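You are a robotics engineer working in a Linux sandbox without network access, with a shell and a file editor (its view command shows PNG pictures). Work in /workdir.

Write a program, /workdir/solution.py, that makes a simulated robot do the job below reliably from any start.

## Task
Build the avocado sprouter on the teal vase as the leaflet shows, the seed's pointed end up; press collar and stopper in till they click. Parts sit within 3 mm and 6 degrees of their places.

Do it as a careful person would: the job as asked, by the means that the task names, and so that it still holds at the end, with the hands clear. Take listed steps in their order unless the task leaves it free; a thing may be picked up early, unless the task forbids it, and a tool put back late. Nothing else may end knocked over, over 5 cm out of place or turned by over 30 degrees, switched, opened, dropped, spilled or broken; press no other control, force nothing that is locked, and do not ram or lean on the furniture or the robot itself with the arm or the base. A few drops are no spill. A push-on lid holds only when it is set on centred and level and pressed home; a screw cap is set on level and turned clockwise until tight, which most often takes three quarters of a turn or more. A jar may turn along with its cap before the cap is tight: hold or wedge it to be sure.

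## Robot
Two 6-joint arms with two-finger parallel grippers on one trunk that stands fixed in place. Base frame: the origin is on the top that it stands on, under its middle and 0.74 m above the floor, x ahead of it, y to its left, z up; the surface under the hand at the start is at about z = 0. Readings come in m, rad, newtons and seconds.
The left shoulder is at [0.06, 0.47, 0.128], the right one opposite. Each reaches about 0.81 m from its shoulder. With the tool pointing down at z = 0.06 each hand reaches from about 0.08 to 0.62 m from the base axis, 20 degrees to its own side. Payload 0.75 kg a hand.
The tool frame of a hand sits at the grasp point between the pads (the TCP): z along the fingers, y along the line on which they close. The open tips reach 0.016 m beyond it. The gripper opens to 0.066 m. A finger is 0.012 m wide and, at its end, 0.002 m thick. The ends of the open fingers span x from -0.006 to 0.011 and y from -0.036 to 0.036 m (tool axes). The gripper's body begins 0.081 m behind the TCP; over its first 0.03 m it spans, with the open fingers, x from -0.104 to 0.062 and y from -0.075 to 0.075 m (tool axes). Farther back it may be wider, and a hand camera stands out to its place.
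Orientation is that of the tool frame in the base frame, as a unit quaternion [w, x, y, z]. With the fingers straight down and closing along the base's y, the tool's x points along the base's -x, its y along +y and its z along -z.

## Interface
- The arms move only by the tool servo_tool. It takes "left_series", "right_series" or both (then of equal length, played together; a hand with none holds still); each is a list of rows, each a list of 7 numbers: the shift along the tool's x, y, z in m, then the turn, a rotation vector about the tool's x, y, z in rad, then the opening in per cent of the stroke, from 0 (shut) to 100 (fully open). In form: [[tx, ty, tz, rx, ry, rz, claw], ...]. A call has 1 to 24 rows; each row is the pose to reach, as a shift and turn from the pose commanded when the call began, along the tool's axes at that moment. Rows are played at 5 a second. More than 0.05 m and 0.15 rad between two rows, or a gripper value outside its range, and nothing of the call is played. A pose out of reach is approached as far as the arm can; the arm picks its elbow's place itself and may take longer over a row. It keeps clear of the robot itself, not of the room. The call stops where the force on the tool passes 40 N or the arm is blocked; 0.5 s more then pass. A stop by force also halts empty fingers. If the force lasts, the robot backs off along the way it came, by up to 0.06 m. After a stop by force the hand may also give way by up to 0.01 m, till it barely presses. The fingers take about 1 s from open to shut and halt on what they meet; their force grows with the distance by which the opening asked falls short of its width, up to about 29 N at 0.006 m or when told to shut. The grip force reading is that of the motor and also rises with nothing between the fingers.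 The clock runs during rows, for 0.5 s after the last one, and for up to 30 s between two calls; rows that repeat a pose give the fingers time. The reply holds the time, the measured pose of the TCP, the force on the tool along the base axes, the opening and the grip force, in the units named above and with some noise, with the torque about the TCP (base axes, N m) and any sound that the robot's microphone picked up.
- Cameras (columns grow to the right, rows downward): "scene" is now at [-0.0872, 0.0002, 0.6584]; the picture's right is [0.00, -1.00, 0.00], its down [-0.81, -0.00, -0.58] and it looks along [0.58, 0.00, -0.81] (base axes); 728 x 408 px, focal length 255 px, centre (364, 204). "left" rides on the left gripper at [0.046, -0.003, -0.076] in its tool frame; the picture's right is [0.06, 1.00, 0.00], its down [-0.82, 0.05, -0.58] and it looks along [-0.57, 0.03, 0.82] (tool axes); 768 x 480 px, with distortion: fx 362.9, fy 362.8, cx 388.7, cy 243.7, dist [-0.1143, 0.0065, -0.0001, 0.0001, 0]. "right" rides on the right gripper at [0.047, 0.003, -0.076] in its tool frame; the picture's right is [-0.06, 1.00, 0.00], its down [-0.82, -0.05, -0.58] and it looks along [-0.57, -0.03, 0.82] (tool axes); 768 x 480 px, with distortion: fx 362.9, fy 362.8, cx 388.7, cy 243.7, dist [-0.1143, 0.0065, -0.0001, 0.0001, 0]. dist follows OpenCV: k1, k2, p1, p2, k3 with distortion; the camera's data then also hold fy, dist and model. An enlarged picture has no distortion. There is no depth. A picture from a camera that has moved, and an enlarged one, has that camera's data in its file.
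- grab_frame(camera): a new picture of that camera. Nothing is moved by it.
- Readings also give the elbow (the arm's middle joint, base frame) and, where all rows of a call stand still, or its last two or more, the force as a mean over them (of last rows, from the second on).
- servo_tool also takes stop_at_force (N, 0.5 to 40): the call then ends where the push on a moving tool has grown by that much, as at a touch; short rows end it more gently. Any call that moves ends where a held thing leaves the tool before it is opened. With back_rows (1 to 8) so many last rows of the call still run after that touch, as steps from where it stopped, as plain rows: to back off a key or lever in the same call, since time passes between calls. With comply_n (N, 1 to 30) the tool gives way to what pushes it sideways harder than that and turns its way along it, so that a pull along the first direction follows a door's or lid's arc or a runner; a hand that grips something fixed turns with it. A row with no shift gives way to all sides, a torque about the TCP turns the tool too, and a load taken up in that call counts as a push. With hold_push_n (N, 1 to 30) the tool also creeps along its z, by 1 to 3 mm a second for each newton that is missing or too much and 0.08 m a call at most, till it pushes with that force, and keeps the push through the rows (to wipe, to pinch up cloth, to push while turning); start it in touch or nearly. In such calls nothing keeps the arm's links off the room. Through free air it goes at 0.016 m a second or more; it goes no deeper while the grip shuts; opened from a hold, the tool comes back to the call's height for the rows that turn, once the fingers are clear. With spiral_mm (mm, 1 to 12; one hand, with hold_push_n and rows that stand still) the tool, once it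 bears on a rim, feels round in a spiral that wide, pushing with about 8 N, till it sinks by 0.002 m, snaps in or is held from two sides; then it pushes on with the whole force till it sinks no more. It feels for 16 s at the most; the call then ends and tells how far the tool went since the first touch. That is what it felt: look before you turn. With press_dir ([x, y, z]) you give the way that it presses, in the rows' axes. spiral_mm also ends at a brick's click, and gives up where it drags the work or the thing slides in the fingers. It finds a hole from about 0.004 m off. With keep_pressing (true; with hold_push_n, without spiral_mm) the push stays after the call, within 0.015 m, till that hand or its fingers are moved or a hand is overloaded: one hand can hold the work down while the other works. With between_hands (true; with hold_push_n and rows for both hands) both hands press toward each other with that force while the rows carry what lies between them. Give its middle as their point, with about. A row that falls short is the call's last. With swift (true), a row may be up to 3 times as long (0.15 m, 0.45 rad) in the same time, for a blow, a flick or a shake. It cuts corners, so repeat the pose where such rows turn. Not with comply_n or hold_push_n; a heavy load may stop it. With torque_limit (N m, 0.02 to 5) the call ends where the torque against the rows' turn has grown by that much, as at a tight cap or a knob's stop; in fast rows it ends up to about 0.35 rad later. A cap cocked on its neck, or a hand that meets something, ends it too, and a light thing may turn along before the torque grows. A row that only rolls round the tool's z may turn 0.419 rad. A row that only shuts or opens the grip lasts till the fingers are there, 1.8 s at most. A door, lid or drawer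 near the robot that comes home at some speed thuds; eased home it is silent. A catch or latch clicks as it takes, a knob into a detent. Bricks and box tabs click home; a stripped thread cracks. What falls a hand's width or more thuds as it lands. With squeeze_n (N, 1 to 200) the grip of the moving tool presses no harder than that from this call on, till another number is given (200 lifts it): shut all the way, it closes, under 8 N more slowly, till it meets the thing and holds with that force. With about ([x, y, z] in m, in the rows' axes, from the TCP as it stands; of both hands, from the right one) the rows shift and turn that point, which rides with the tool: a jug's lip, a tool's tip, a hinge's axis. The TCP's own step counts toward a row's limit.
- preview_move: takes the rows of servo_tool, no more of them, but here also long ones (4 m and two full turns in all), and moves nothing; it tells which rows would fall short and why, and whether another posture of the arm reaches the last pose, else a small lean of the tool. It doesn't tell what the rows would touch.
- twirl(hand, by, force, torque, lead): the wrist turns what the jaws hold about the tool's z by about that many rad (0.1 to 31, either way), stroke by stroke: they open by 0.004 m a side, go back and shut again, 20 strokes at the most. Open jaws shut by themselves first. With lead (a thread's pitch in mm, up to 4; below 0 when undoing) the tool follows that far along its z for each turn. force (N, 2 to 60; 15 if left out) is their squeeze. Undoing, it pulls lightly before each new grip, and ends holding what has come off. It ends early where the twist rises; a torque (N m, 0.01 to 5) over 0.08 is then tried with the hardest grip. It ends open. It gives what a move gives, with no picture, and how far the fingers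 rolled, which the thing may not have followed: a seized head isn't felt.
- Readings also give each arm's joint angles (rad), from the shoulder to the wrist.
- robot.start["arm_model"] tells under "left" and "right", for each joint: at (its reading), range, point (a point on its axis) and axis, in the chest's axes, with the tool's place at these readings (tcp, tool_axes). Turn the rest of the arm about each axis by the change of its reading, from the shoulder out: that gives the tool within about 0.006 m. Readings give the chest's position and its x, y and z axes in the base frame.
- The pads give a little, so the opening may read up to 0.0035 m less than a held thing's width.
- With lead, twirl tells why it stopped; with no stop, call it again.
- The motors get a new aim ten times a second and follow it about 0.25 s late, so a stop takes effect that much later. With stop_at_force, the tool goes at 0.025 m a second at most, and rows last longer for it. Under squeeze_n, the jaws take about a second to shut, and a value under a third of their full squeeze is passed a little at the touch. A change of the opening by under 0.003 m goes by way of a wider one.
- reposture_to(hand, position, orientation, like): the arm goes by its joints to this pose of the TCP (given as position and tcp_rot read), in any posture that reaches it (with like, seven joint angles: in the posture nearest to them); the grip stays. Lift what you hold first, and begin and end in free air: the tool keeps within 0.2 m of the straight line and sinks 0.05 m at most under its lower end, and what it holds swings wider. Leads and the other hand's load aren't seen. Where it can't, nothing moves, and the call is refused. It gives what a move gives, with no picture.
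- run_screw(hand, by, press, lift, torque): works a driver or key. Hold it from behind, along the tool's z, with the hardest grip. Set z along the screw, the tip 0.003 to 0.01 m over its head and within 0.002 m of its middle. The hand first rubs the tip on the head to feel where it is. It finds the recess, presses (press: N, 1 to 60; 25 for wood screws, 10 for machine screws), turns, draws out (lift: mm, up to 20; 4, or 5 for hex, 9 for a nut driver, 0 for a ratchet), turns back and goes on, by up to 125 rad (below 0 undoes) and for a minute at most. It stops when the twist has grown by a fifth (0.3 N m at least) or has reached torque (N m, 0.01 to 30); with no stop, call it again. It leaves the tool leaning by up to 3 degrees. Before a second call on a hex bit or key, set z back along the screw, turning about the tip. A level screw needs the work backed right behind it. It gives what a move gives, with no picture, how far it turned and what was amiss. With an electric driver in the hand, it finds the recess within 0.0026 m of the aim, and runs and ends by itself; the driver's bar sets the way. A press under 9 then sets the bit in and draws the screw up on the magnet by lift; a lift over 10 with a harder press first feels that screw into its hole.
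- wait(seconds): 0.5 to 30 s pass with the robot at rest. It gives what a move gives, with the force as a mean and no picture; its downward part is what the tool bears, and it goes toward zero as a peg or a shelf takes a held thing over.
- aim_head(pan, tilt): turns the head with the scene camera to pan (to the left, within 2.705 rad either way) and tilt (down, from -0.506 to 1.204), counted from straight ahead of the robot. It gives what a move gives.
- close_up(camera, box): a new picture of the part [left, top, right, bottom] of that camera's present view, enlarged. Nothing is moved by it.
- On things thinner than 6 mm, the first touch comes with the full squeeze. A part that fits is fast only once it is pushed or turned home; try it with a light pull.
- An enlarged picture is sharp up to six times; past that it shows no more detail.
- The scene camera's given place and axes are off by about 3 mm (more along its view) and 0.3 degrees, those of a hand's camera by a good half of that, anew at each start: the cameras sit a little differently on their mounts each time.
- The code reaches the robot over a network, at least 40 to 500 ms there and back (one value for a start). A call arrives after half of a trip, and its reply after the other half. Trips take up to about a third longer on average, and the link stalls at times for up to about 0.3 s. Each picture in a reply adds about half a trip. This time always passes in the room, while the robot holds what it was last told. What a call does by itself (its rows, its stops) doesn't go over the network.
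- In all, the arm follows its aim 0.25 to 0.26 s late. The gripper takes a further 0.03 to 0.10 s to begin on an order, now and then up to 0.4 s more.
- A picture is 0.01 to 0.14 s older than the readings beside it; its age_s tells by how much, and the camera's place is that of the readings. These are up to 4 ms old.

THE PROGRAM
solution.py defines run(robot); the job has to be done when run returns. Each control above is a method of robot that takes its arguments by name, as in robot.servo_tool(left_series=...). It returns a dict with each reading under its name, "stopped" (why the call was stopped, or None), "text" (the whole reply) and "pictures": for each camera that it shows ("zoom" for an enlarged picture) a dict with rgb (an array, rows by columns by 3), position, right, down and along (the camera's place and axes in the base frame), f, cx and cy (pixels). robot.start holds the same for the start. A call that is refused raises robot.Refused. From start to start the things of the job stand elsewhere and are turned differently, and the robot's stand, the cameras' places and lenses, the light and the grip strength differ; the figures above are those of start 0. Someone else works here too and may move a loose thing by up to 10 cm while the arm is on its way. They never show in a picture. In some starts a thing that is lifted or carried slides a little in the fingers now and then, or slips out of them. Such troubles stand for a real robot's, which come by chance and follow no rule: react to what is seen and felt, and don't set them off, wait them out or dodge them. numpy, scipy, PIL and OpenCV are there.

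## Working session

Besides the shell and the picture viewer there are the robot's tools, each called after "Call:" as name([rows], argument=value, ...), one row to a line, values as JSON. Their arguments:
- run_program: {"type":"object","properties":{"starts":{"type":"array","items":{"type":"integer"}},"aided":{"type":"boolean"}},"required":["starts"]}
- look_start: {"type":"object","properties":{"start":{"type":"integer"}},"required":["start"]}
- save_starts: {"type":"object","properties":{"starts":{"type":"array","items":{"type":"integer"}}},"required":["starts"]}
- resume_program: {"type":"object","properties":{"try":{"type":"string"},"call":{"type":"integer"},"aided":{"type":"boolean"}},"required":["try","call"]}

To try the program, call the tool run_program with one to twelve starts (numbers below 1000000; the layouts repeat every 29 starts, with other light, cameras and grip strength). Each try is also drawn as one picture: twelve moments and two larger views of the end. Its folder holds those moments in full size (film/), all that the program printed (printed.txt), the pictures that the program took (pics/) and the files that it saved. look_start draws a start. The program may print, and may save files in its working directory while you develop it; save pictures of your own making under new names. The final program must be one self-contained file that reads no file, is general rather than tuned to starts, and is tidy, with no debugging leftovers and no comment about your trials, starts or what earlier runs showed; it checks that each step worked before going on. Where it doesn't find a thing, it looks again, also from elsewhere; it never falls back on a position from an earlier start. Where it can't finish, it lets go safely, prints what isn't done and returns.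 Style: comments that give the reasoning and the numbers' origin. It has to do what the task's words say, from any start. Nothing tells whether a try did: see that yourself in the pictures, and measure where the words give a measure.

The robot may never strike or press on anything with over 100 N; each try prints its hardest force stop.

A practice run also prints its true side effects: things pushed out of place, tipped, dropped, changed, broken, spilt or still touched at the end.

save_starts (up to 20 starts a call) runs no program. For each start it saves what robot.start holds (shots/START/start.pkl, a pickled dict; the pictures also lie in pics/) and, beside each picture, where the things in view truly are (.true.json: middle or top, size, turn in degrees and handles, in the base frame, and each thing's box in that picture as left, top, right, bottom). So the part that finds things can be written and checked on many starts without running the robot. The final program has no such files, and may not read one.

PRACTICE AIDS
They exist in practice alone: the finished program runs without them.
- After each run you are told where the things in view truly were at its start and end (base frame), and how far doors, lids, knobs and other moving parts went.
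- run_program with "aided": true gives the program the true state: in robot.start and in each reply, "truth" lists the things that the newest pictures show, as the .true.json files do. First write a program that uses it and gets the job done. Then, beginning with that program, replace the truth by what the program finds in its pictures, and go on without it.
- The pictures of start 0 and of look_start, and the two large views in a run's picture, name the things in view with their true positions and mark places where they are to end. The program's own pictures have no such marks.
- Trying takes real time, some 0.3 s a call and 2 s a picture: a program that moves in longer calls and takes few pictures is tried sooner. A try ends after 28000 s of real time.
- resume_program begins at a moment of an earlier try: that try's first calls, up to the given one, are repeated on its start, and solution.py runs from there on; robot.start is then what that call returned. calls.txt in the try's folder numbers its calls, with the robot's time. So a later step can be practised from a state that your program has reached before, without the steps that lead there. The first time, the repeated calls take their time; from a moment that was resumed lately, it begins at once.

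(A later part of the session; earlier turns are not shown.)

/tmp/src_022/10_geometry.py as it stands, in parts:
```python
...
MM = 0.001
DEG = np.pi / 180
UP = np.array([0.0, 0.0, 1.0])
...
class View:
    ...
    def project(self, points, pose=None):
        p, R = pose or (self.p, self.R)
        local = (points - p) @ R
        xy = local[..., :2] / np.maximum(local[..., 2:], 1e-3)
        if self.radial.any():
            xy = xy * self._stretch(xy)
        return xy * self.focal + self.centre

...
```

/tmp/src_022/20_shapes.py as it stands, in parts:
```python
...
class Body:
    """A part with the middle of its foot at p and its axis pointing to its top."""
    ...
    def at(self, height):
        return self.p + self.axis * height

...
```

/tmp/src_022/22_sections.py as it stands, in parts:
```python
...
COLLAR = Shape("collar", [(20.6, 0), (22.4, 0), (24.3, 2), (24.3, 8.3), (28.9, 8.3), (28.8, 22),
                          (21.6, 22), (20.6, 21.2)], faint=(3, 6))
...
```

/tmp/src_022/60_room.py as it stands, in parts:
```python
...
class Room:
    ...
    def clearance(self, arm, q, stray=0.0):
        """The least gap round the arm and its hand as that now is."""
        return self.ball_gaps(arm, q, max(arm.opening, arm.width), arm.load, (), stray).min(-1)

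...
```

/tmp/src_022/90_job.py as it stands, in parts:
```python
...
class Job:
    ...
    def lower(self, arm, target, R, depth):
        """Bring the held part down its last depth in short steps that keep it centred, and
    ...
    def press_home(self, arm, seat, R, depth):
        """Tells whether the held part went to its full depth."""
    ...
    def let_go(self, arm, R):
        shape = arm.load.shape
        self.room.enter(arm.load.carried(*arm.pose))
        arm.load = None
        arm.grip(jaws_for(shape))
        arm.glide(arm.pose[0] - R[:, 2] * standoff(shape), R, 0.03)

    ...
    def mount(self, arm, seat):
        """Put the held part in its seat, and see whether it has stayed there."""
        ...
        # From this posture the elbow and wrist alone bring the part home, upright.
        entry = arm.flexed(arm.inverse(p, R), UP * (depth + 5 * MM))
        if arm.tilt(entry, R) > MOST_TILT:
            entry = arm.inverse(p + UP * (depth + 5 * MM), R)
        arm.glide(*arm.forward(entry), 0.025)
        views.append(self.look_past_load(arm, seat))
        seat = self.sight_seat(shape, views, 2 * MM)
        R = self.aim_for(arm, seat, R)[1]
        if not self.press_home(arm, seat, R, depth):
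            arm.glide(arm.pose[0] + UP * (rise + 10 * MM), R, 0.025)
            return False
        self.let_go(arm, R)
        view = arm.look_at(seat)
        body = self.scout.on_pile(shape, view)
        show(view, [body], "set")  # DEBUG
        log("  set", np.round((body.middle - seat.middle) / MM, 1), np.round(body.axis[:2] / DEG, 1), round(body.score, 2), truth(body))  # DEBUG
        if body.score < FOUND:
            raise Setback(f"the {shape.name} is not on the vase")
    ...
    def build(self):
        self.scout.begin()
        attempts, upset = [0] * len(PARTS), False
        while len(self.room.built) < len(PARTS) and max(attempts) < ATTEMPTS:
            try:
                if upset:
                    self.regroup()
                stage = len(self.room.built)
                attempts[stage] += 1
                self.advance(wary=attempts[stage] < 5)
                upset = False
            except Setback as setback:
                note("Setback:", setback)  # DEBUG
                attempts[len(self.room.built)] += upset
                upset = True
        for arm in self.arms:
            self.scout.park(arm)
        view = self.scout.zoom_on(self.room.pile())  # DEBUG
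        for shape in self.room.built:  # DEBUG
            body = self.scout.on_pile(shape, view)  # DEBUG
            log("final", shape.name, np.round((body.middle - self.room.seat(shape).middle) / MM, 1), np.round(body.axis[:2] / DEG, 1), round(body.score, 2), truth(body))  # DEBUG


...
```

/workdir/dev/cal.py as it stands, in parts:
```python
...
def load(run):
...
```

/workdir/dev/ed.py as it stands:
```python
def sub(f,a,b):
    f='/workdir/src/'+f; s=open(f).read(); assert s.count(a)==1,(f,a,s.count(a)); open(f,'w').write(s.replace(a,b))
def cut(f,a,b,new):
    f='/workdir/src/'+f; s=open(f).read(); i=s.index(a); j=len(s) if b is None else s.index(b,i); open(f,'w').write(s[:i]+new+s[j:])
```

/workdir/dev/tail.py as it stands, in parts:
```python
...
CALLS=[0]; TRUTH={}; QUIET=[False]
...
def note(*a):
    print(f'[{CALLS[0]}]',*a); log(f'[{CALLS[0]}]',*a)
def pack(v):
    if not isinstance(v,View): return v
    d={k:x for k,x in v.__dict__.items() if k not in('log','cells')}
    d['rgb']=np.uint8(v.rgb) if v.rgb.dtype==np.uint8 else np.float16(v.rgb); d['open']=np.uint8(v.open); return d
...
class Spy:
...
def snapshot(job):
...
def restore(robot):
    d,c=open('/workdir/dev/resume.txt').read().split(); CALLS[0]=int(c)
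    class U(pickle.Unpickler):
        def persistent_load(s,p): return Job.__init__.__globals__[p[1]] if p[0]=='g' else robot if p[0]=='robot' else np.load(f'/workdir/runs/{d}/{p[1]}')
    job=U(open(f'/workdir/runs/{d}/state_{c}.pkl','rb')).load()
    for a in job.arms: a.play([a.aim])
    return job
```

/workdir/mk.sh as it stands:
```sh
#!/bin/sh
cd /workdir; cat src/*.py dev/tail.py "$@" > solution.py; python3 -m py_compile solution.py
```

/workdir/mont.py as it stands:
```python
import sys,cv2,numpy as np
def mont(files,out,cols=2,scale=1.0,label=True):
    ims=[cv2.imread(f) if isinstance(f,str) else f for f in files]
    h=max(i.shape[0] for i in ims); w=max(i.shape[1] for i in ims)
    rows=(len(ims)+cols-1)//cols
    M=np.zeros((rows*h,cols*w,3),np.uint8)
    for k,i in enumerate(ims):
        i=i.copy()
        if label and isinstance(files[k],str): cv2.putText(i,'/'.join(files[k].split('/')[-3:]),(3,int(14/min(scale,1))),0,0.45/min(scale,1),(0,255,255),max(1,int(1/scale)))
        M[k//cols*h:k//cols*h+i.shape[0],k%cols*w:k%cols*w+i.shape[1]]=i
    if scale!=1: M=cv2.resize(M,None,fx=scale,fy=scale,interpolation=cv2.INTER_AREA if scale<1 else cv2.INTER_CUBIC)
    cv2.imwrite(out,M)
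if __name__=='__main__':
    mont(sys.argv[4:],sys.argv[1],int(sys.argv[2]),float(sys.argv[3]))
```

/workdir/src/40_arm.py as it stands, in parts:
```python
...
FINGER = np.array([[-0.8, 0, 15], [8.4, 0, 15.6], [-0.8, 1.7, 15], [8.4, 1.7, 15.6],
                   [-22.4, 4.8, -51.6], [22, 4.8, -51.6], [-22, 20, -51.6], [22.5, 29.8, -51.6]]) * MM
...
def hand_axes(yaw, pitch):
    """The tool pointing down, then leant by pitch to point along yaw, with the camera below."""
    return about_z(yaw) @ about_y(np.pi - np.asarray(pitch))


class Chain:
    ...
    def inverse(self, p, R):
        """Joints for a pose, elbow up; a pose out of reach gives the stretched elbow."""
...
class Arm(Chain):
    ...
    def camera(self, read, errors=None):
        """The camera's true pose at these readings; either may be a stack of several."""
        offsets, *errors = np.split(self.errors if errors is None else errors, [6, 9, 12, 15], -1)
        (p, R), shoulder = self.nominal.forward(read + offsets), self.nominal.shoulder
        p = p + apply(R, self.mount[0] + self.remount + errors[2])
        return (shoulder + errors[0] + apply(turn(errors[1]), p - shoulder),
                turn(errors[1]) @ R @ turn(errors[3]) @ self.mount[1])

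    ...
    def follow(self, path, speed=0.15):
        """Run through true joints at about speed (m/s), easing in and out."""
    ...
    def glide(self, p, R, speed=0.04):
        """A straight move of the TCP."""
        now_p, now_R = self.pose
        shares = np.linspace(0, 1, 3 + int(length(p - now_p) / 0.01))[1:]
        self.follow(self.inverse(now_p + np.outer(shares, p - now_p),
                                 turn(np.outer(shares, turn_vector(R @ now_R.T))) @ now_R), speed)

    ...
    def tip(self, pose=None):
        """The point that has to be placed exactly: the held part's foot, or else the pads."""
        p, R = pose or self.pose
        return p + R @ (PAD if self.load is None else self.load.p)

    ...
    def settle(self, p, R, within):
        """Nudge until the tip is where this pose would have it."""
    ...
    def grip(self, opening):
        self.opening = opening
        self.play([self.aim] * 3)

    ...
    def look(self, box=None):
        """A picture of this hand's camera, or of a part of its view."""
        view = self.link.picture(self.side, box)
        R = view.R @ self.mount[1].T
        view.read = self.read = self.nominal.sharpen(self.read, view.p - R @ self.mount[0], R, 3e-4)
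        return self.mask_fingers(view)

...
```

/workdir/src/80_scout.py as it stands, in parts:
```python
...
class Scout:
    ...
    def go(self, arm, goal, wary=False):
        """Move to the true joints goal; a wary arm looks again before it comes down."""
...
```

```bash
cd /workdir && cat runs/022_start48/printed.txt | cut -c1-150; cat runs/022_start42/printed.txt | cut -c1-150
```

```text
[44] collar right 1.01 pitch 18 [0.209 0.056 0.103]
[78]    heard snap stopped None
[85] cradle right 0.96 pitch 10 [0.211 0.055 0.115]
[125]   NOT SEATED cradle
[144]   NOT SEATED cradle
[160]   NOT SEATED cradle
[184] seed right 0.95 pitch 18 [0.211 0.055 0.122]
[224] dome left 0.28 pitch 10 [0.211 0.055 0.124]
[257] stopper right 14.38 pitch -42 [ 0.109 -0.08   0.013]
[261] Setback: the stopper is no longer where it was
[271] stopper right 14.45 pitch -42 [0.348 0.02  0.013]
[301] stopper right 5.48 pitch 38 [0.21  0.058 0.199]
[323] Setback: the vase is no longer where it was
[355]    heard snap, pop stopped None
[357]    heard snap stopped None
[358]    heard pop stopped None
[359]    heard snap stopped None
[359]   NOT SEATED stopper
[361] Setback: the vase is no longer where it was
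[385]    heard None stopped stopped in row 6 (right hand): the force on the tool passed its limit at 44 N (the readings are from after the stop); the 
[385] Setback: the right arm was stopped: stopped in row 6 (right hand): the force on the tool passed its limit at 44 N (the readings are from after t
[408]    heard None stopped stopped in row 5 (right hand): the force on the tool passed its limit at 49 N (the readings are from after the stop); the 
[408] Setback: the right arm was stopped: stopped in row 5 (right hand): the force on the tool passed its limit at 49 N (the readings are from after t
[428]    heard None stopped stopped in row 22 (right hand): the force on the tool passed its limit at 48 N (the readings are from after the stop); the
[428] Setback: the right arm was stopped: stopped in row 22 (right hand): the force on the tool passed its limit at 48 N (the readings are from after 
[47] collar right 1.81 pitch 33 [0.166 0.16  0.104]
[77]    heard snap stopped None
[84] cradle left 0.8 pitch 18 [0.169 0.162 0.116]
[127] seed right 1.99 pitch 33 [0.168 0.162 0.125]
[160] dome right 1.69 pitch 40 [0.168 0.162 0.124]
[190]    heard pop stopped None
[191]   NOT SEATED dome
[194] Setback: the vase is no longer where it was
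[228]    heard snap stopped None
[230]   NOT SEATED dome
[237] Setback: the dome is no longer where it was
[239]    heard thud stopped stopped in row 8 (right hand): the held thing left the tool; the commanded pose is now the measured one
[239] Setback: the right arm was stopped: stopped in row 8 (right hand): the held thing left the tool; the commanded pose is now the measured one
[250] dome right 7.0 pitch -4 [0.166 0.16  0.126]
[254] Setback: the dome is no longer where it was
```

```bash
cd /workdir && ls runs/022_start64/pics | grep -E "^(224|235|238|248|251)" ; python3 - <<'E'
import cv2,glob,numpy as np
from mont import mont
ims=[]
for n in (224,238,251):
    f=glob.glob(f'runs/022_start64/pics/{n}*.png')[0]; im=cv2.imread(f); print(im.shape)
    ims.append((255*(im/255.)**.6).astype(np.uint8))
mont(ims,'pics/m.png',3,0.8)
E
```

```text
224_zoom.json
224_zoom.png
235_zoom.json
235_zoom.png
238_zoom.json
238_zoom.png
248_zoom.json
248_zoom.png
251_zoom.json
251_zoom.png
(480, 768, 3)
(480, 768, 3)
(480, 768, 3)
```

View /workdir/pics/m.png

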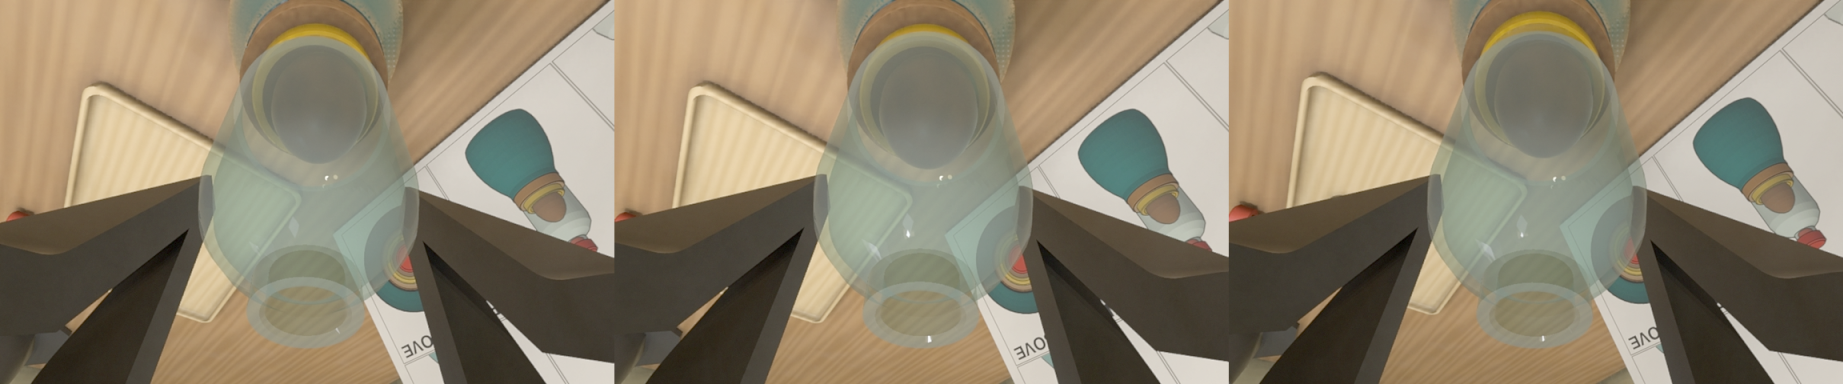

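```bash
cd /workdir && python3 - <<'E'
import sys; sys.path.insert(0,'dev')
from ed import *
sub('90_job.py','''        if not self.press_home(arm, seat, R, depth):
''','''        self.args = arm, seat, R, depth  # DEBUG
        snapshot(self)  # DEBUG
        if not self.press_home(arm, seat, R, depth):
''')
sub('90_job.py','''                stage = len(self.room.built)
''','''                stage = len(self.room.built)
                snapshot(self)  # DEBUG
''')
E
./mk.sh; cat dev/x1.py 2>/dev/null | head -40
```

```text
def run(robot):
    robot=Spy(robot); job=Job(robot); sc,room=job.scout,job.room
    sc.begin(); snapshot(job)
    for i in range(4):
        if room.built: break
        try: job.advance(True)
        except Setback as e: note(e); job.regroup()
    L,Rt=job.arms; c=room.bodies[COLLAR]
    sc.park(L); snapshot(job)
    yaw=np.arctan2(*(c.p-Rt.shoulder)[1::-1]); R=hand_axes(yaw,45*DEG)
    cam=R@Rt.mount[1][:,2]; p=c.at(.009)-cam*.19-R@Rt.mount[0]
    sc.go(Rt,Rt.inverse(p,R))
    yl=np.arctan2(*(c.p-L.shoulder)[1::-1]); RL=hand_axes(yaw-90*DEG,3*DEG)
    sc.go(L,L.inverse(grip_place(c,RL)+.03*UP,RL)); L.glide(grip_place(c,RL)+.015*UP,RL); L.settle(grip_place(c,RL)+.015*UP,RL,.001);L.glide(grip_place(c,RL)+.002*UP,RL); L.settle(grip_place(c,RL)+.001*UP,RL,.0005)
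    snapshot(job); note('snap')
```

Call:
run_program(starts=[58,64], aided=true)

```text
start 58: the program ran to its end; ended at 408 s after 230 calls; force stops 0; side effects: none; picture: runs/027_start58/film.png
truly, at the start (base frame, m): sprouting vase middle [0.332, 0.074, 0.056], turned 119.0 degrees; seed cradle middle [0.438, -0.219, 0.01], turned 23.0 degrees; avocado seed middle [0.149, -0.231, 0.022], turned 28.0 degrees; glass dome middle [0.244, -0.322, 0.042], turned -26.0 degrees; cork collar middle [0.215, 0.005, 0.011], turned 158.0 degrees; vent stopper middle [0.2, -0.082, 0.013], turned -94.0 degrees; sprouter parts tray middle [0.322, -0.17, 0.007], turned -90.0 degrees; sprouter leaflet middle [0.592, -0.034, 0.133], turned -86.0 degrees
truly, at the end (base frame, m): sprouting vase middle [0.332, 0.075, 0.056], turned 118.0 degrees; seed cradle middle [0.332, 0.076, 0.126], turned 83.0 degrees; avocado seed middle [0.332, 0.077, 0.145], turned 106.0 degrees; glass dome middle [0.331, 0.076, 0.167], turned 80.0 degrees; cork collar middle [0.332, 0.075, 0.115], turned 173.0 degrees; vent stopper middle [0.331, 0.076, 0.211], turned 144.0 degrees
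[43] collar left 0.92 pitch 10 [0.333 0.071 0.104]
[69]    heard snap stopped None
[75] cradle right 1.23 pitch 25 [0.333 0.071 0.117]
[116] seed right 1.53 pitch 25 [0.333 0.073 0.123]
[151] dome right 1.27 pitch 33 [0.333 0.073 0.125]
[187] stopper right 2.71 pitch -41 [0.333 0.074 0.199]
[218]    heard snap, pop stopped None
[224]    heard snap stopped None

start 64: the program ran to its end; ended at 388 s after 242 calls; force stops 0; side effects: none; picture: runs/027_start64/film.png
truly, at the start (base frame, m): sprouting vase middle [0.248, 0.066, 0.056], turned 78.0 degrees; seed cradle middle [0.111, -0.137, 0.011], turned -168.0 degrees; avocado seed middle [0.256, -0.267, 0.027], turned 90.0 degrees; glass dome middle [0.119, 0.019, 0.042], turned 131.0 degrees; cork collar middle [0.383, -0.219, 0.011], turned 93.0 degrees; vent stopper middle [0.103, -0.227, 0.013], turned -89.0 degrees; sprouter leaflet middle [0.483, 0.117, 0.133], turned -98.0 degrees; sprouter parts tray middle [0.222, -0.17, 0.007], turned -90.0 degrees
truly, at the end (base frame, m): sprouting vase middle [0.248, 0.066, 0.056], turned 78.0 degrees; seed cradle middle [0.249, 0.066, 0.126], turned -96.0 degrees; avocado seed middle [0.25, 0.067, 0.145], turned 73.0 degrees; glass dome middle [0.25, 0.065, 0.167], turned 161.0 degrees; cork collar middle [0.248, 0.066, 0.115], turned 120.0 degrees; vent stopper middle [0.25, 0.065, 0.211], turned 98.0 degrees
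[40] collar right 1.07 pitch 18 [0.246 0.067 0.104]
[71]    heard snap stopped None
[78] cradle right 1.26 pitch 25 [0.252 0.067 0.114]
[120] seed right 1.15 pitch 18 [0.252 0.067 0.121]
[161] dome left 0.28 pitch 10 [0.251 0.068 0.123]
[200] stopper right 2.32 pitch -42 [0.252 0.067 0.199]
[229]    heard snap, pop stopped None
[230]    heard snap stopped None
```

```bash
cd /workdir; ls runs/027_start64/state* | tr '\n' ' '; ls runs/027_start58/state* | tr '\n' ' '; echo; awk '/^\[200\]/,0' runs/027_start64/log.txt | grep -v "confirm\|refit\|route" | sed 's/want.*F/F/' | cut -c1-150 | tail -32; awk '/^\[187\]/,0' runs/027_start58/log.txt | grep -v "confirm\|refit\|route" | sed 's/want.*F/F/' | cut -c1-150 | tail -34 | head -29; du -sh runs; df -h . | tail -1; cat dev/lib.py
```

```text
runs/027_start64/state_102.pkl runs/027_start64/state_117.pkl runs/027_start64/state_143.pkl runs/027_start64/state_158.pkl runs/027_start64/state_185.pkl runs/027_start64/state_198.pkl runs/027_start64/state_221.pkl runs/027_start64/state_39.pkl runs/027_start64/state_60.pkl runs/027_start64/state_75.pkl runs/027_start58/state_113.pkl runs/027_start58/state_136.pkl runs/027_start58/state_148.pkl runs/027_start58/state_174.pkl runs/027_start58/state_185.pkl runs/027_start58/state_209.pkl runs/027_start58/state_42.pkl runs/027_start58/state_62.pkl runs/027_start58/state_73.pkl runs/027_start58/state_96.pkl 
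   lower [-0.6  0.2 11.6] tilt 0.9 push -0.8 False
    nudge [ 0.4 -0.2 -2.5] err [-0.5  0.   2. ] F [1.3 1.8 2.8]
   lower [-0.7  0.1 11.1] tilt 0.9 push 0.8 False
    nudge [ 0.5 -0.1 -2.5] err [ 0.4 -0.6 -2.8] F [1.8 2.5 2.3]
   lower [ 0.2 -0.6  5.8] tilt 0.6 push 0.0 False
    nudge [-0.1  0.4 -2.5] err [0.5 0.6 1.3] F [1.2 2.7 3. ]
   lower [0.5 0.5 4.6] tilt 1.1 push 0.0 False
    nudge [-0.4 -0.3 -2.5] err [-0.1 -0.6 -1.8] F [1.3 4.2 3.6]
   lower [ 0.1 -0.5  0.2] tilt 0.8 push 0.0 False
    nudge [-0.   0.3 -1.5] err [ 0.2 -0.1  1.6] F [ 0.6 -0.6  2.4]
   lower [ 0.2 -0.2  0.4] tilt 0.9 push -1.2 False
[229]    heard snap, pop stopped None
    nudge [-0.1  0.2 -1.5] err [0.1 1.  0.3] F [0.5 2.8 4.9]
   lower [ 0.2  0.9 -0.9] tilt 1.5 push 0.0 False
[230]    heard snap stopped None
    nudge [-0.1 -0.7  2.4] err [-0.5 -0.9 -2.2] F [-1.9 -4.2 -1.6]
    nudge [0.3 0.4 2.3] err [-0.8 -0.4 -0.9] F [-2.3 -5.9 -3.3]
    nudge [0.7 0.4 1.3] err [-0.7 -0.5 -1. ] F [-2.6 -6.4 -3.8]
    nudge [0.7 0.5 1.1] err [0.  0.3 1.1] F [-1.5 -3.  -1.3]
   lower [-0.3  0.1  3.1] tilt 0.8 push -3.3 True
    nudge [ 0.2 -0.1 -1.5] err [-0.1  1.3  1.8] F [1.  2.3 1.8]
   lower [-0.2  1.3  3.5] tilt 1.1 push -0.2 True
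    nudge [ 0.1 -0.9 -1.5] err [-0.6  0.2 -0.6] F [-0.4  1.9 -0.1]
   lower [-0.7  0.6  1.4] tilt 1.1 push -2.1 True
    nudge [ 0.5 -0.4 -1.5] err [-0.5 -0.3  0.4] F [0.7 2.6 1.4]
   lower [-0.7 -0.1  0.3] tilt 0.9 push -0.6 True
  set [0.5 0.4 0.5] [-0.2  0.3] 0.99 | true [0.25, 0.065, 0.211] tilt 0 mine [252.3  66.9 209.6] 0.4
final collar [-0.9  2.1 -0.2] [-0.7  0.8] 0.88 | true [0.248, 0.066, 0.115] tilt 0 mine [251.   68.  112.6] 1.0
final cradle [-0.2  2.1  0. ] [-0.6  0.1] 0.66 | true [0.249, 0.066, 0.126] tilt 0 mine [251.6  68.3 124.5] 0.6
final seed [-1.2  3.6  0.3] [ 1.9 -8.8] 0.66 | true [0.25, 0.067, 0.145] tilt 0 mine [250.7  69.8 143.4] 9.0
final dome [ 2.5  1.9 -2.5] [3.5 0.5] 0.76 | true [0.25, 0.065, 0.167] tilt 0 mine [254.3  68.1 162.8] 3.6
final stopper [0.5 1.  0.6] [-1.3 -0.1] 0.82 | true [0.25, 0.065, 0.211] tilt 0 mine [252.4  67.5 209.7] 1.3
    nudge [-0.8 -1.5 -2.5] err [-0.7 -2.4 -2.7] F [-0.1 -0.3  1.3]
   lower [-0.3 -1.7 10.3] tilt 0.9 push -0.7 False
    nudge [ 0.2  1.2 -0. ] err [-0.6 -0.4 -0.2] F [ 0.4 -1.1  1.8]
   lower [-0.7 -0.9 10.1] tilt 0.8 push -0.2 False
    nudge [ 0.5  0.6 -0. ] err [-0.5  0.8 -0.8] F [0.6 1.5 3. ]
   lower [-0.7  0.5  9.3] tilt 0.4 push 1.0 False
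    nudge [ 0.5 -0.4 -0. ] err [-0.3 -0.8 -1.4] F [-2.4 -5.5 -2.2]
   lower [-0.5 -0.6  7.9] tilt 0.7 push -4.2 False
    nudge [ 0.4  0.4 -2.5] err [1.  0.4 1.4] F [0.8 1.  3.3]
   lower [0.9 0.3 6.8] tilt 0.5 push 1.3 False
    nudge [-0.6 -0.2 -2.5] err [ 0.1 -0.6 -2.2] F [2.2 1.8 2.5]
   lower [ 0.3 -0.5  2.1] tilt 0.5 push 0.5 False
    nudge [-0.2  0.4 -1.5] err [ 0.3 -0.1  1. ] F [ 0.7 -0.1  2.7]
   lower [ 0.4 -0.3  1.6] tilt 0.5 push 0.7 False
    nudge [-0.3  0.2 -1.5] err [-0.6  0.7  0.5] F [0.5 0.7 2.8]
   lower [-0.5  0.6  0.6] tilt 0.3 push 0.8 False
[218]    heard snap, pop stopped None
    nudge [ 0.4 -0.4 -1.5] err [0.6 0.8 0.6] F [1.7 2.3 4.4]
   lower [ 0.4  1.  -0.4] tilt 0.3 push 2.4 False
    nudge [-0.3 -0.5  2. ] err [ 0.1 -0.  -2.2] F [-3.2 -5.1 -0.4]
    nudge [-0.1 -0.1  2.2] err [-0.6 -1.3 -1.8] F [-3.9 -6.7 -3. ]
    nudge [0.4 0.9 1.9] err [-0.7 -0.7  0.1] F [-3.8 -7.6 -3.8]
   lower [-0.9 -1.   1.8] tilt 0.8 push -5.8 False
    nudge [ 0.6  0.7 -1.5] err [0.5 1.7 1.9] F [1.2 0.5 2.3]
   lower [0.2 1.4 2.3] tilt 0.2 push 0.3 False
[224]    heard snap stopped None
    nudge [-0.2 -1.  -1.5] err [-0.4 -0.1 -0.8] F [-0.6 -3.8  0.1]
   lower [-0.3  0.4 -0.1] tilt 0.3 push -1.9 True
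  set [-1.  -0.2  0.6] [-0.   0.2] 0.95 | true [0.331, 0.076, 0.211] tilt 0 mine [331.2  72.8 211.3] 0.2
1.8G	runs
/dev/vda        252G  3.3G   78G   4% /
import pickle,glob,sys,time,json,os
for f in sorted(glob.glob('/workdir/src/*.py')): exec(compile(open(f).read(),f,'exec'))
sys.path.insert(0,'/workdir'); from mont import mont
np.set_printoptions(precision=2,suppress=True,linewidth=200)
def loadpic(f):
    d=json.load(open(f[:-4]+'.json')); d['rgb']=cv2.imread(f)[...,::-1].copy(); return d
def mkview(d):
    v=View.__new__(View); v.__dict__.update(d); v.open=v.open.astype(np.float32); v.log=np.log(v.rgb.astype(np.float32)+12); return v
def draw(v,bodies,crop=None,size=420,gam=0.8):
    im=(255*(v.rgb[...,::-1]/255.)**gam).astype(np.uint8)
    if crop is None: c=v.size/2; k=1; W,H=v.size
    else: c=v.project(crop[0]); k=size/2/(crop[1]*v.scale(crop[0])); W=H=size
    M=np.array([[k,0,W/2-k*c[0]],[0,k,H/2-k*c[1]]]); im=cv2.warpAffine(im,M,(int(W),int(H)),flags=cv2.INTER_CUBIC)
    op=cv2.warpAffine(v.open,M,(int(W),int(H)))>.5; im[cv2.Canny(op.astype(np.uint8)*255,50,100)>0]=(255,0,255)
    for b in bodies:
        P,_=b.edges(v,[o for o in bodies if o is not b])
        for u in v.project(P)@M[:,:2].T+M[:,2]: cv2.circle(im,tuple(np.int32(u*16)),12,(0,255,0),-1,cv2.LINE_AA,4)
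    return im
NAMES={'sprouting vase':VASE,'cork collar':COLLAR,'seed cradle':CRADLE,'avocado seed':SEED,'glass dome':DOME,'vent stopper':STOPPER}
def layout(d):
    s=int(d.rstrip('/').split('start')[-1]) if isinstance(d,str) else d
    return {t['name']:t for f in glob.glob(f'/workdir/shots/{s%29}/pics/*.true.json') for t in json.load(open(f))['things']}
```

```bash
cd /workdir && echo "027_start64 221" > dev/resume.txt && cat > dev/x3.py <<'E'
def run(robot):
    robot=Spy(robot); job=restore(robot); sc,room=job.scout,job.room
    arm,seat,R,depth=job.args
    M=[a for a in job.arms if a is not arm][0]; c=room.bodies[COLLAR]; out=[]
    yaw=np.arctan2(*(c.p-M.shoulder)[1::-1]); RM=hand_axes(yaw,50*DEG)
    cam=RM@M.mount[1][:,2]; p=c.at(.03)-cam*.2-RM@M.mount[0]
    print(M.inverse(p,RM),room.clearance(M,M.inverse(p,RM)))
    sc.go(M,M.inverse(p,RM))
    def shot(tag):
        vs=[]
        for h in (.018,.105):
            pix=M.lens.project(c.at(h),M.camera(M.read)); vs.append(pack(M.look([pix[0]-72,max(0,pix[1]-45),pix[0]+72,pix[1]+45])))
        out.append((tag,CALLS[0],arm.force,job.link.latched,vs)); note(len(out)-1,tag,np.round((arm.tip()-seat.p)/MM,1),arm.force)
        pickle.dump(out,open('o.pkl','wb'))
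    shot('start')
    nudge=arm.nudge
    def spy(*a):
        nudge(*a)
        if (arm.tip()-seat.p)[2]<.006: shot('n')
    arm.nudge=spy
    job.press_home(arm,seat,R,depth)
    job.let_go(arm,R); shot('end')
E
./mk.sh dev/x3.py
```

```text
(no output)
```

Call:
resume_program(try="027_start64", call=221, aided=true)

```text
start 64: the program crashed; ended at 363 s after 2 calls; force stops 0; side effects: sp stopper is still touched; picture: runs/028_start64/film.png
truly, at the start (base frame, m): sprouting vase middle [0.248, 0.066, 0.056], turned 78.0 degrees; seed cradle middle [0.111, -0.137, 0.011], turned -168.0 degrees; avocado seed middle [0.256, -0.267, 0.027], turned 90.0 degrees; glass dome middle [0.119, 0.019, 0.042], turned 131.0 degrees; cork collar middle [0.383, -0.219, 0.011], turned 93.0 degrees; vent stopper middle [0.103, -0.227, 0.013], turned -89.0 degrees; sprouter leaflet middle [0.483, 0.117, 0.133], turned -98.0 degrees; sprouter parts tray middle [0.222, -0.17, 0.007], turned -90.0 degrees
truly, at the end (base frame, m): sprouting vase middle [0.248, 0.066, 0.056], turned 78.0 degrees; seed cradle middle [0.249, 0.065, 0.126], turned -94.0 degrees; avocado seed middle [0.25, 0.067, 0.145], turned 75.0 degrees; glass dome middle [0.249, 0.065, 0.167], turned 161.0 degrees; cork collar middle [0.248, 0.066, 0.115], turned 120.0 degrees; vent stopper middle [0.249, 0.065, 0.227], turned 99.0 degrees; sprouter leaflet middle [0.483, 0.117, 0.133], turned -98.0 degrees; sprouter parts tray middle [0.222, -0.17, 0.007], turned -90.0 degrees
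[-1.14963039 -0.42545378  2.55817662  0.09524746  0.1354092  -0.10173182] 0.011789718497852951
Traceback (most recent call last):
  File "solution.py", line 2019, in run
    sc.go(M,M.inverse(p,RM))
    ~~~~~^^^^^^^^^^^^^^^^^^^
  File "solution.py", line 1384, in go
    across, down, speed = self.room.route(arm, goal)
                          ~~~~~~~~~~~~~~~^^^^^^^^^^^
  File "solution.py", line 1224, in route
    raise Setback(f"no clear way for the {arm.side} arm")
<run_path>.Setback: no clear way for the left arm
```

```bash
cd /workdir && python3 - <<'E'
s=open('dev/x3.py').read()
s=s.replace("hand_axes(yaw,50*DEG)","hand_axes(yaw,41*DEG)").replace("c.at(.03)-cam*.2","c.at(.02)-cam*.21").replace("    sc.go(M,M.inverse(p,RM))","    q=M.inverse(p,RM); M.follow([np.r_[q[0]*.5,q[1:]],q])")
open('dev/x3.py','w').write(s)
E
./mk.sh dev/x3.py
```

```text
(no output)
```

Call:
resume_program(try="027_start64", call=221, aided=true)

```text
start 64: the program ran to its end; ended at 394 s after 47 calls; force stops 0; side effects: none; picture: runs/029_start64/film.png
truly, at the start (base frame, m): sprouting vase middle [0.248, 0.066, 0.056], turned 78.0 degrees; seed cradle middle [0.111, -0.137, 0.011], turned -168.0 degrees; avocado seed middle [0.256, -0.267, 0.027], turned 90.0 degrees; glass dome middle [0.119, 0.019, 0.042], turned 131.0 degrees; cork collar middle [0.383, -0.219, 0.011], turned 93.0 degrees; vent stopper middle [0.103, -0.227, 0.013], turned -89.0 degrees; sprouter leaflet middle [0.483, 0.117, 0.133], turned -98.0 degrees; sprouter parts tray middle [0.222, -0.17, 0.007], turned -90.0 degrees
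truly, at the end (base frame, m): sprouting vase middle [0.249, 0.066, 0.056], turned 78.0 degrees; seed cradle middle [0.249, 0.066, 0.126], turned -96.0 degrees; avocado seed middle [0.25, 0.068, 0.145], turned 73.0 degrees; glass dome middle [0.25, 0.066, 0.167], turned 161.0 degrees; cork collar middle [0.249, 0.066, 0.115], turned 120.0 degrees; vent stopper middle [0.25, 0.066, 0.211], turned 98.0 degrees; sprouter leaflet middle [0.483, 0.117, 0.133], turned -98.0 degrees; sprouter parts tray middle [0.222, -0.17, 0.007], turned -90.0 degrees
[-1.15079405 -0.43759452  2.44570832  0.03038387  0.41667907 -0.03793182] 0.001713359322613954
[226] 0 start [-1.  -1.3 15.3] [-0.6 -1.9 -0.1]
[236] 1 n [-1.1  0.5  2.2] [1.6 4.3 2.5]
[239] 2 n [-0.9  0.4  1.5] [0.4 3.3 3.1]
[242] 3 n [-0.8  0.3  0.3] [0.4 0.9 3.1]
[243]    heard snap, pop stopped None
[245] 4 n [ 0.1  0.5 -1. ] [1.6 4.  4.7]
[246]    heard snap stopped None
[248] 5 n [-0.9 -1.  -0.7] [-2.  -4.1 -2. ]
[251] 6 n [-0.6 -1.1 -0.6] [-3.  -5.3 -3.5]
[254] 7 n [-0.7 -0.6  1.3] [-2.7 -6.2 -3.6]
[257] 8 n [-0.3 -0.4  2. ] [-2.5 -4.9 -2.3]
[260] 9 n [-0.3  1.   2.5] [0.  2.2 1.2]
[263] 10 n [-0.5  0.6  0.5] [0.9 2.8 2. ]
[268] 11 end [ -5.4 -25.4  40.3] [1.4 6.5 0. ]
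```

```bash
cd /workdir && cat > dev/mic.py <<'E'
import pickle,sys,cv2,numpy as np
sys.path.insert(0,'/workdir'); from mont import mont
o=pickle.load(open(f'runs/{sys.argv[1]}/o.pkl','rb')); idx=[int(x) for x in sys.argv[2:]]
ims=[]
for k in (1,0):
  for i in idx:
    im=(255*(o[i][4][k]['rgb'][...,::-1]/255.)**.6).astype(np.uint8).copy(); cv2.putText(im,f'{i} {o[i][0]} {o[i][3]}',(5,30),0,1,(0,255,255),2); ims.append(im)
mont(ims,'pics/m.png',len(idx),min(1,2.5/len(idx)))
E
python3 dev/mic.py 029_start64 3 4 5 11
```

```text
(no output)
```

View /workdir/pics/m.png

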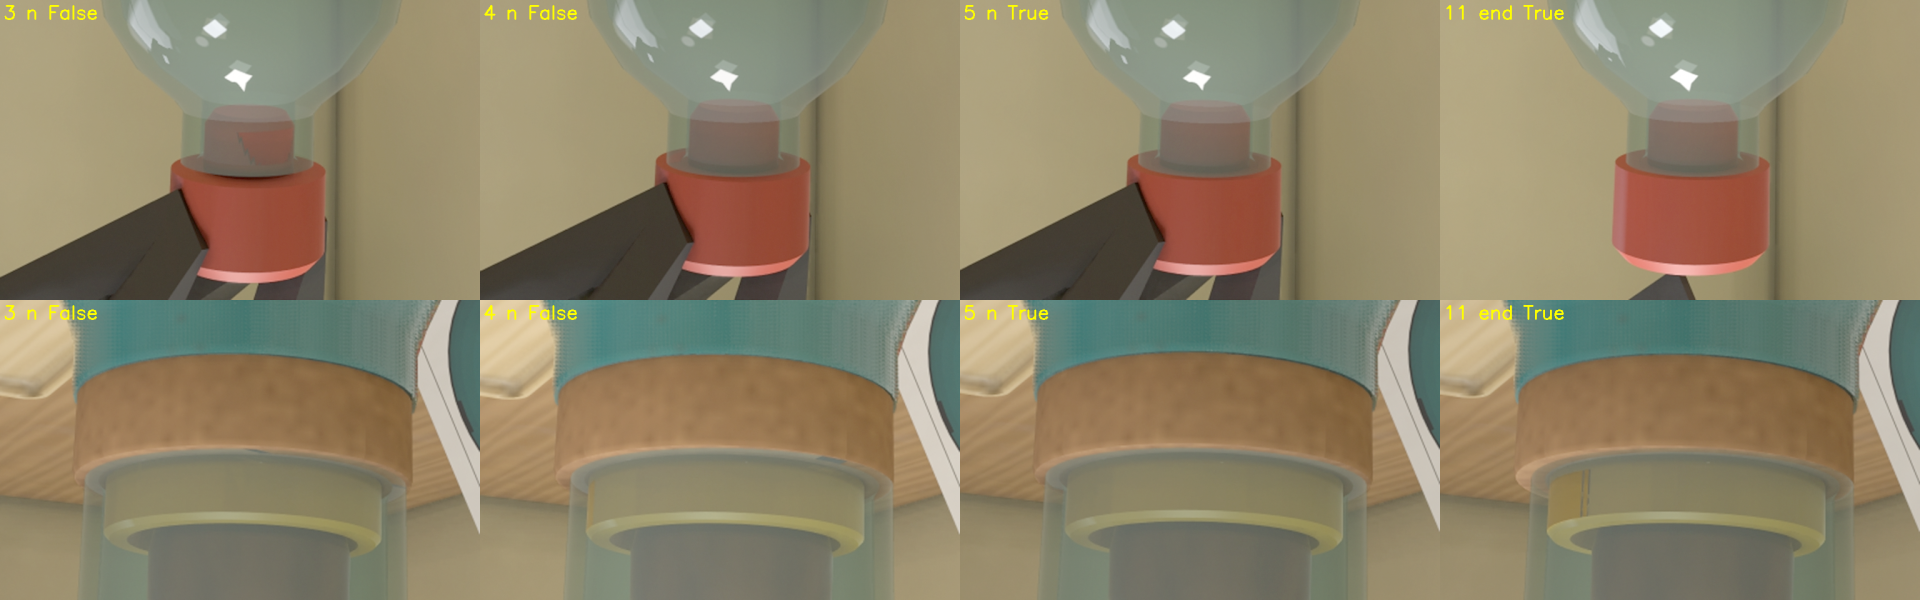

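```bash
cd /workdir && cat > dev/x4.py <<'E'
def run(robot):
    robot=Spy(robot); job=restore(robot); sc,room=job.scout,job.room
    arm,seat,R,depth=job.args
    job.lower(arm,Body(seat.shape,seat.at(1.5*MM)),R,depth-1.5*MM)
    job.let_go(arm,R); note('released')
    arm.grip(0.)
    corners=(FINGER[:2])@R.T; low=corners[np.argmin(corners[:,2])]
    p=seat.at(seat.shape.height)-low
    for off in ([0,0,0],[.004,0,0],[0,-.004,0],[0,.004,0]):
        q=p+off
        arm.glide(q+8*MM*UP,R); arm.settle(q+6*MM*UP,R,MM)
        goal=arm.tip((q,R))
        for i in range(16):
            miss=goal-arm.tip(); arm.nudge(np.r_[.7*miss[:2],-1.5*MM],R); note('dn',np.round((arm.tip()-goal)/MM,1),arm.force)
            if arm.force[2]>11: break
        for i in range(8):
            miss=goal-arm.tip(); arm.nudge(np.r_[.7*miss[:2],3*MM],R); note('up',np.round((arm.tip()-goal)/MM,1),arm.force)
            if miss[2]<-.001: break
    arm.glide(p+30*MM*UP,R)
E
./mk.sh dev/x4.py
```

```text
(no output)
```

Call:
resume_program(try="027_start64", call=221, aided=true)

```text
start 64: the program ran to its end; ended at 476 s after 105 calls; force stops 0; side effects: none; picture: runs/030_start64/film.png
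truly, at the start (base frame, m): sprouting vase middle [0.248, 0.066, 0.056], turned 78.0 degrees; seed cradle middle [0.111, -0.137, 0.011], turned -168.0 degrees; avocado seed middle [0.256, -0.267, 0.027], turned 90.0 degrees; glass dome middle [0.119, 0.019, 0.042], turned 131.0 degrees; cork collar middle [0.383, -0.219, 0.011], turned 93.0 degrees; vent stopper middle [0.103, -0.227, 0.013], turned -89.0 degrees; sprouter leaflet middle [0.483, 0.117, 0.133], turned -98.0 degrees; sprouter parts tray middle [0.222, -0.17, 0.007], turned -90.0 degrees
truly, at the end (base frame, m): sprouting vase middle [0.248, 0.066, 0.056], turned 78.0 degrees; seed cradle middle [0.249, 0.065, 0.126], turned -94.0 degrees; avocado seed middle [0.25, 0.067, 0.145], turned 75.0 degrees; glass dome middle [0.25, 0.065, 0.167], turned 161.0 degrees; cork collar middle [0.248, 0.066, 0.115], turned 120.0 degrees; vent stopper middle [0.25, 0.065, 0.211], turned 95.0 degrees; sprouter leaflet middle [0.483, 0.117, 0.133], turned -98.0 degrees; sprouter parts tray middle [0.222, -0.17, 0.007], turned -90.0 degrees
3.1]
[254] up [ 0.5 -0.   3.2] [-1.4 -6.9 -2.6]
[258] dn [-1.2  0.5  5.9] [0.6 1.5 2.7]
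[259] dn [0.6 0.1 4.4] [1.  2.1 3.3]
[260] dn [0.5 0.  3.8] [-0.1  0.3  2.2]
[261] dn [-0.4 -0.5  0.7] [0.6 2.8 3. ]
[262] dn [-1.   0.5  0.6] [0.8 1.8 4.3]
[263] dn [-0.9  0.9  0.7] [-0.7  1.2  4.6]
[264] dn [1.3 1.  0.5] [1.4 2.4 5.6]
[265] dn [0.6 1.3 0.5] [3.  3.7 7.9]
[266] dn [0.8 1.2 0.5] [3.  4.9 8. ]
[267] dn [-0.4 -0.3  0.2] [0.3 3.2 7.6]
[268] dn [-0.4 -0.3  0.3] [2.  2.6 8.7]
[269] dn [0.4 1.1 0.3] [ 1.5  5.4 10.5]
[270] dn [-0.2 -0.2  0.3] [1.5 0.8 9.9]
[271] dn [0.3 0.1 0.4] [ 2.4  6.3 14.5]
[272] up [-0.7 -1.5  0.2] [-1.7 -3.4  6. ]
[273] up [ 0.2 -1.6  0.5] [-0.9 -1.2  4.7]
[274] up [ 0.1 -1.7  0.4] [-1.5 -5.   3. ]
[275] up [-0.7 -0.6  0.4] [-3.  -6.9  1. ]
[276] up [-0.9 -0.7  0.5] [-3.2 -7.3 -1.1]
[277] up [-1.3 -1.1  0.6] [-2.5 -5.6 -0.4]
[278] up [-0.2 -0.3  3.2] [-1.2 -3.3 -0.1]
[279] up [-0.4 -0.2  5.9] [-2.9 -6.9 -2.6]
[283] dn [-0.2  0.3  6.6] [ 1.7  2.8 -0.9]
[284] dn [-0.3  0.2  6.7] [2.8 5.6 0.9]
[285] dn [-0.   0.6  7. ] [3.  6.9 1.4]
[286] dn [0.1 0.3 5.1] [3.  7.6 2.3]
[287] dn [0.  0.2 5. ] [2.4 6.5 1.9]
[288] dn [0.2 0.4 5.4] [2.3 5.  2.1]
[289] dn [0.2 0.  3.6] [3.  6.8 2.6]
[290] dn [0.  0.4 1.1] [2.6 6.  1.9]
[291] dn [-0.1  0.5  0.6] [3.  6.5 1.7]
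[292] dn [-0.   0.6  0.3] [3.4 8.6 2.9]
[293] dn [-0.2  0.8  0.3] [3.2 7.8 3.6]
[294] dn [0.9 0.2 0.3] [3.2 5.9 3.6]
[295] dn [0.9 0.3 0.3] [4.2 7.8 5.7]
[296] dn [0.2 0.1 0.5] [3.  7.1 5.8]
[297] dn [0.1 0.2 0.5] [2.9 7.5 6.5]
[298] dn [ 0.1 -0.8  0.1] [2.5 6.6 6.6]
[299] up [-0.9 -1.   0.4] [0.4 1.  1.5]
[300] up [-0.8 -2.1  0.6] [-0.7 -0.3 -0.4]
[301] up [-0.7 -1.4  1.4] [-1.5 -3.4 -3.7]
[302] up [ 0.1 -0.3  5. ] [-2.1 -3.9 -3.2]
[307] dn [ 0.1 -0.8  2.4] [0.9 2.4 2.9]
[308] dn [0.3 0.5 0.4] [1.2 1.7 3.5]
[309] dn [-0.1  1.   0.3] [3.1 4.  4.9]
[310] dn [-0.1  0.9  0.3] [0.1 0.4 4.7]
[311] dn [-0.2  0.8  0.2] [2.  4.7 8. ]
[312] dn [-0.1  0.9  0.2] [2.7 6.5 7.9]
[313] dn [0.8 0.5 0.2] [2.8 5.2 8.9]
[314] dn [0.7 0.6 0.2] [0.7 3.1 7. ]
[315] dn [0.3 0.5 0.1] [ 2.3  6.  10.8]
[316] dn [0.3 0.3 0.1] [ 2.1  6.2 10.9]
[317] dn [0.3 0.3 0.1] [ 2.   5.2 10.6]
[318] dn [0.3 0.3 0.1] [ 1.8  5.6 12.2]
[319] up [-0.7 -1.   0.3] [-1.7 -1.4  5.5]
[320] up [-1.1 -1.7  0.3] [-0.5 -0.9  5.1]
[321] up [-0.6 -1.7  0.4] [-2.9 -5.7  1.7]
[322] up [ 0.3 -0.2  0.5] [-3.2 -6.7 -1.1]
[323] up [ 0.1 -0.5  0.6] [-2.9 -6.5 -2.9]
[324] up [ 0.2 -0.4  2.5] [-1.8 -7.4 -2.5]
[325] up [-0.9 -0.2  5.3] [-3.1 -6.5 -2.3]
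```

```bash
cd /workdir && head -28 runs/030_start64/printed.txt; grep heard runs/030_start64/printed.txt; echo "027_start58 209" > dev/resume.txt; cat > dev/x5.py <<'E'
def run(robot):
    robot=Spy(robot); job=restore(robot); sc,room=job.scout,job.room
    arm,seat,R,depth=job.args
    job.link.latched=False
    job.lower(arm,seat,R,depth); note('lowered')
    job.let_go(arm,R); note('released')
    arm.grip(0.)
    corners=(FINGER[:2])@R.T; low=corners[np.argmin(corners[:,2])]
    p=seat.at(seat.shape.height)-low
    for off in ([0,0,0],[.004,0,0]):
        q=p+off
        arm.glide(q+8*MM*UP,R); arm.settle(q+6*MM*UP,R,MM)
        goal=arm.tip((q,R))
        for i in range(16):
            miss=goal-arm.tip(); arm.nudge(np.r_[.7*miss[:2],-2*MM],R); note('dn',np.round((arm.tip()-goal)/MM,1),arm.force)
            if arm.force[2]>9: break
        for i in range(8):
            miss=goal-arm.tip(); arm.nudge(np.r_[.7*miss[:2],4*MM],R); note('up',np.round((arm.tip()-goal)/MM,1),arm.force)
            if miss[2]<-.001: break
    arm.glide(p+30*MM*UP,R)
E
./mk.sh dev/x5.py
```

```text
[232] released
[237] dn [-0.4  0.6  5.1] [0.5 1.8 3.9]
[238] dn [-0.6  0.5  3.2] [0.7 0.8 4. ]
[239] dn [-0.3  0.1  2.4] [0.5 1.1 3.2]
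[240] dn [0.1 0.3 1.9] [-0.1  1.9  3.6]
[241] dn [0.4 0.5 1.7] [0.6 1.7 4.2]
[242]    heard snap stopped None
[242] dn [-0.1  0.8  0.2] [2.3 3.8 6.6]
[243] dn [0.  1.1 0.2] [2.2 4.4 7.8]
[244] dn [0.1 0.4 0.1] [0.4 3.7 8.2]
[245] dn [0.2 0.5 0.2] [ 1.3  6.4 10.4]
[246] dn [0.3 0.7 0.2] [ 1.5  5.  10.5]
[247] dn [0.4 0.  0.1] [ 2.5  5.9 12.2]
[248] up [-0.6 -1.3  0.5] [-1.3 -2.6  5.6]
[249] up [-0.2 -2.1  0.4] [-1.8 -4.   4.2]
[250] up [ 0.1 -0.7  0.6] [-2.5 -6.9  0.8]
[251] up [-0.1 -1.   0.5] [-3.  -5.5 -0.2]
[252] up [-0.7 -1.3  0.6] [-2.1 -6.2 -1.6]
[253] up [-0.6 -0.3  2. ] [-2.4 -6.6 -3.1]
[254] up [ 0.5 -0.   3.2] [-1.4 -6.9 -2.6]
[258] dn [-1.2  0.5  5.9] [0.6 1.5 2.7]
[259] dn [0.6 0.1 4.4] [1.  2.1 3.3]
[260] dn [0.5 0.  3.8] [-0.1  0.3  2.2]
[261] dn [-0.4 -0.5  0.7] [0.6 2.8 3. ]
[262] dn [-1.   0.5  0.6] [0.8 1.8 4.3]
[263] dn [-0.9  0.9  0.7] [-0.7  1.2  4.6]
[264] dn [1.3 1.  0.5] [1.4 2.4 5.6]
[265] dn [0.6 1.3 0.5] [3.  3.7 7.9]
[242]    heard snap stopped None
```

Call:
resume_program(try="027_start58", call=209, aided=true)

```text
start 58: the program ran to its end; ended at 438 s after 48 calls; force stops 0; side effects: none; picture: runs/031_start58/film.png
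truly, at the start (base frame, m): sprouting vase middle [0.332, 0.074, 0.056], turned 119.0 degrees; seed cradle middle [0.438, -0.219, 0.01], turned 23.0 degrees; avocado seed middle [0.149, -0.231, 0.022], turned 28.0 degrees; glass dome middle [0.244, -0.322, 0.042], turned -26.0 degrees; cork collar middle [0.215, 0.005, 0.011], turned 158.0 degrees; vent stopper middle [0.2, -0.082, 0.013], turned -94.0 degrees; sprouter parts tray middle [0.322, -0.17, 0.007], turned -90.0 degrees; sprouter leaflet middle [0.592, -0.034, 0.133], turned -86.0 degrees
truly, at the end (base frame, m): sprouting vase middle [0.332, 0.075, 0.056], turned 118.0 degrees; seed cradle middle [0.332, 0.076, 0.126], turned 82.0 degrees; avocado seed middle [0.333, 0.077, 0.145], turned 105.0 degrees; glass dome middle [0.332, 0.076, 0.167], turned 78.0 degrees; cork collar middle [0.332, 0.075, 0.115], turned 172.0 degrees; vent stopper middle [0.332, 0.076, 0.211], turned 143.0 degrees; sprouter leaflet middle [0.592, -0.034, 0.133], turned -86.0 degrees; sprouter parts tray middle [0.322, -0.17, 0.007], turned -90.0 degrees
[218]    heard snap, pop stopped None
[218] lowered
[220] released
[231] dn [-0.4  0.3  3.6] [0.3 1.8 2.8]
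[232]    heard snap stopped None
[232] dn [-0.7  0.1  1.1] [1.5 3.3 3.3]
[233] dn [ 0.9 -0.3  0.6] [ 0.2 -0.2  2.6]
[234] dn [0.3 0.7 0.9] [0.8 2.9 4.6]
[235] dn [0.8 1.8 0.4] [3.5 6.4 8.2]
[236] dn [-0.1  0.6  0.6] [1.3 0.5 6.8]
[237] dn [0.1 1.1 0.6] [1.9 5.  9. ]
[238] dn [-0.1  1.1  0.5] [2.8 6.  8.8]
[239] dn [0.8 0.1 0.4] [ 3.4  6.  10. ]
[240] up [ 0.1 -2.1  0.6] [-2.3 -3.2  3. ]
[241] up [-1.6 -2.3  0.7] [-3.3 -6.9 -1.3]
[242] up [ 0.  -1.3  2.2] [-3.3 -7.  -2.9]
[243] up [-1.6  0.4  4.7] [-4.3 -7.  -2. ]
[247] dn [-0.3  0.   5. ] [ 0.  -0.2  2.8]
[248] dn [-0.5 -0.4  1.9] [1.3 0.3 3.5]
[249] dn [0.8 1.1 0.8] [2.1 3.5 5.3]
[250] dn [1.  1.3 0.6] [3.  5.2 7.5]
[251] dn [0.5 0.4 0.7] [3.1 3.2 8.8]
[252] dn [0.4 0.3 0.6] [1.7 5.3 8.9]
[253] dn [0.2 0.2 0.6] [ 3.   4.8 11.3]
[254] up [-0.5 -2.2  0.7] [-3.  -6.2  0. ]
[255] up [-0.1 -0.4  1.9] [-0.1 -1.8  1.2]
[256] up [-0.7 -1.   1.8] [-2.7 -6.6 -2.8]
```

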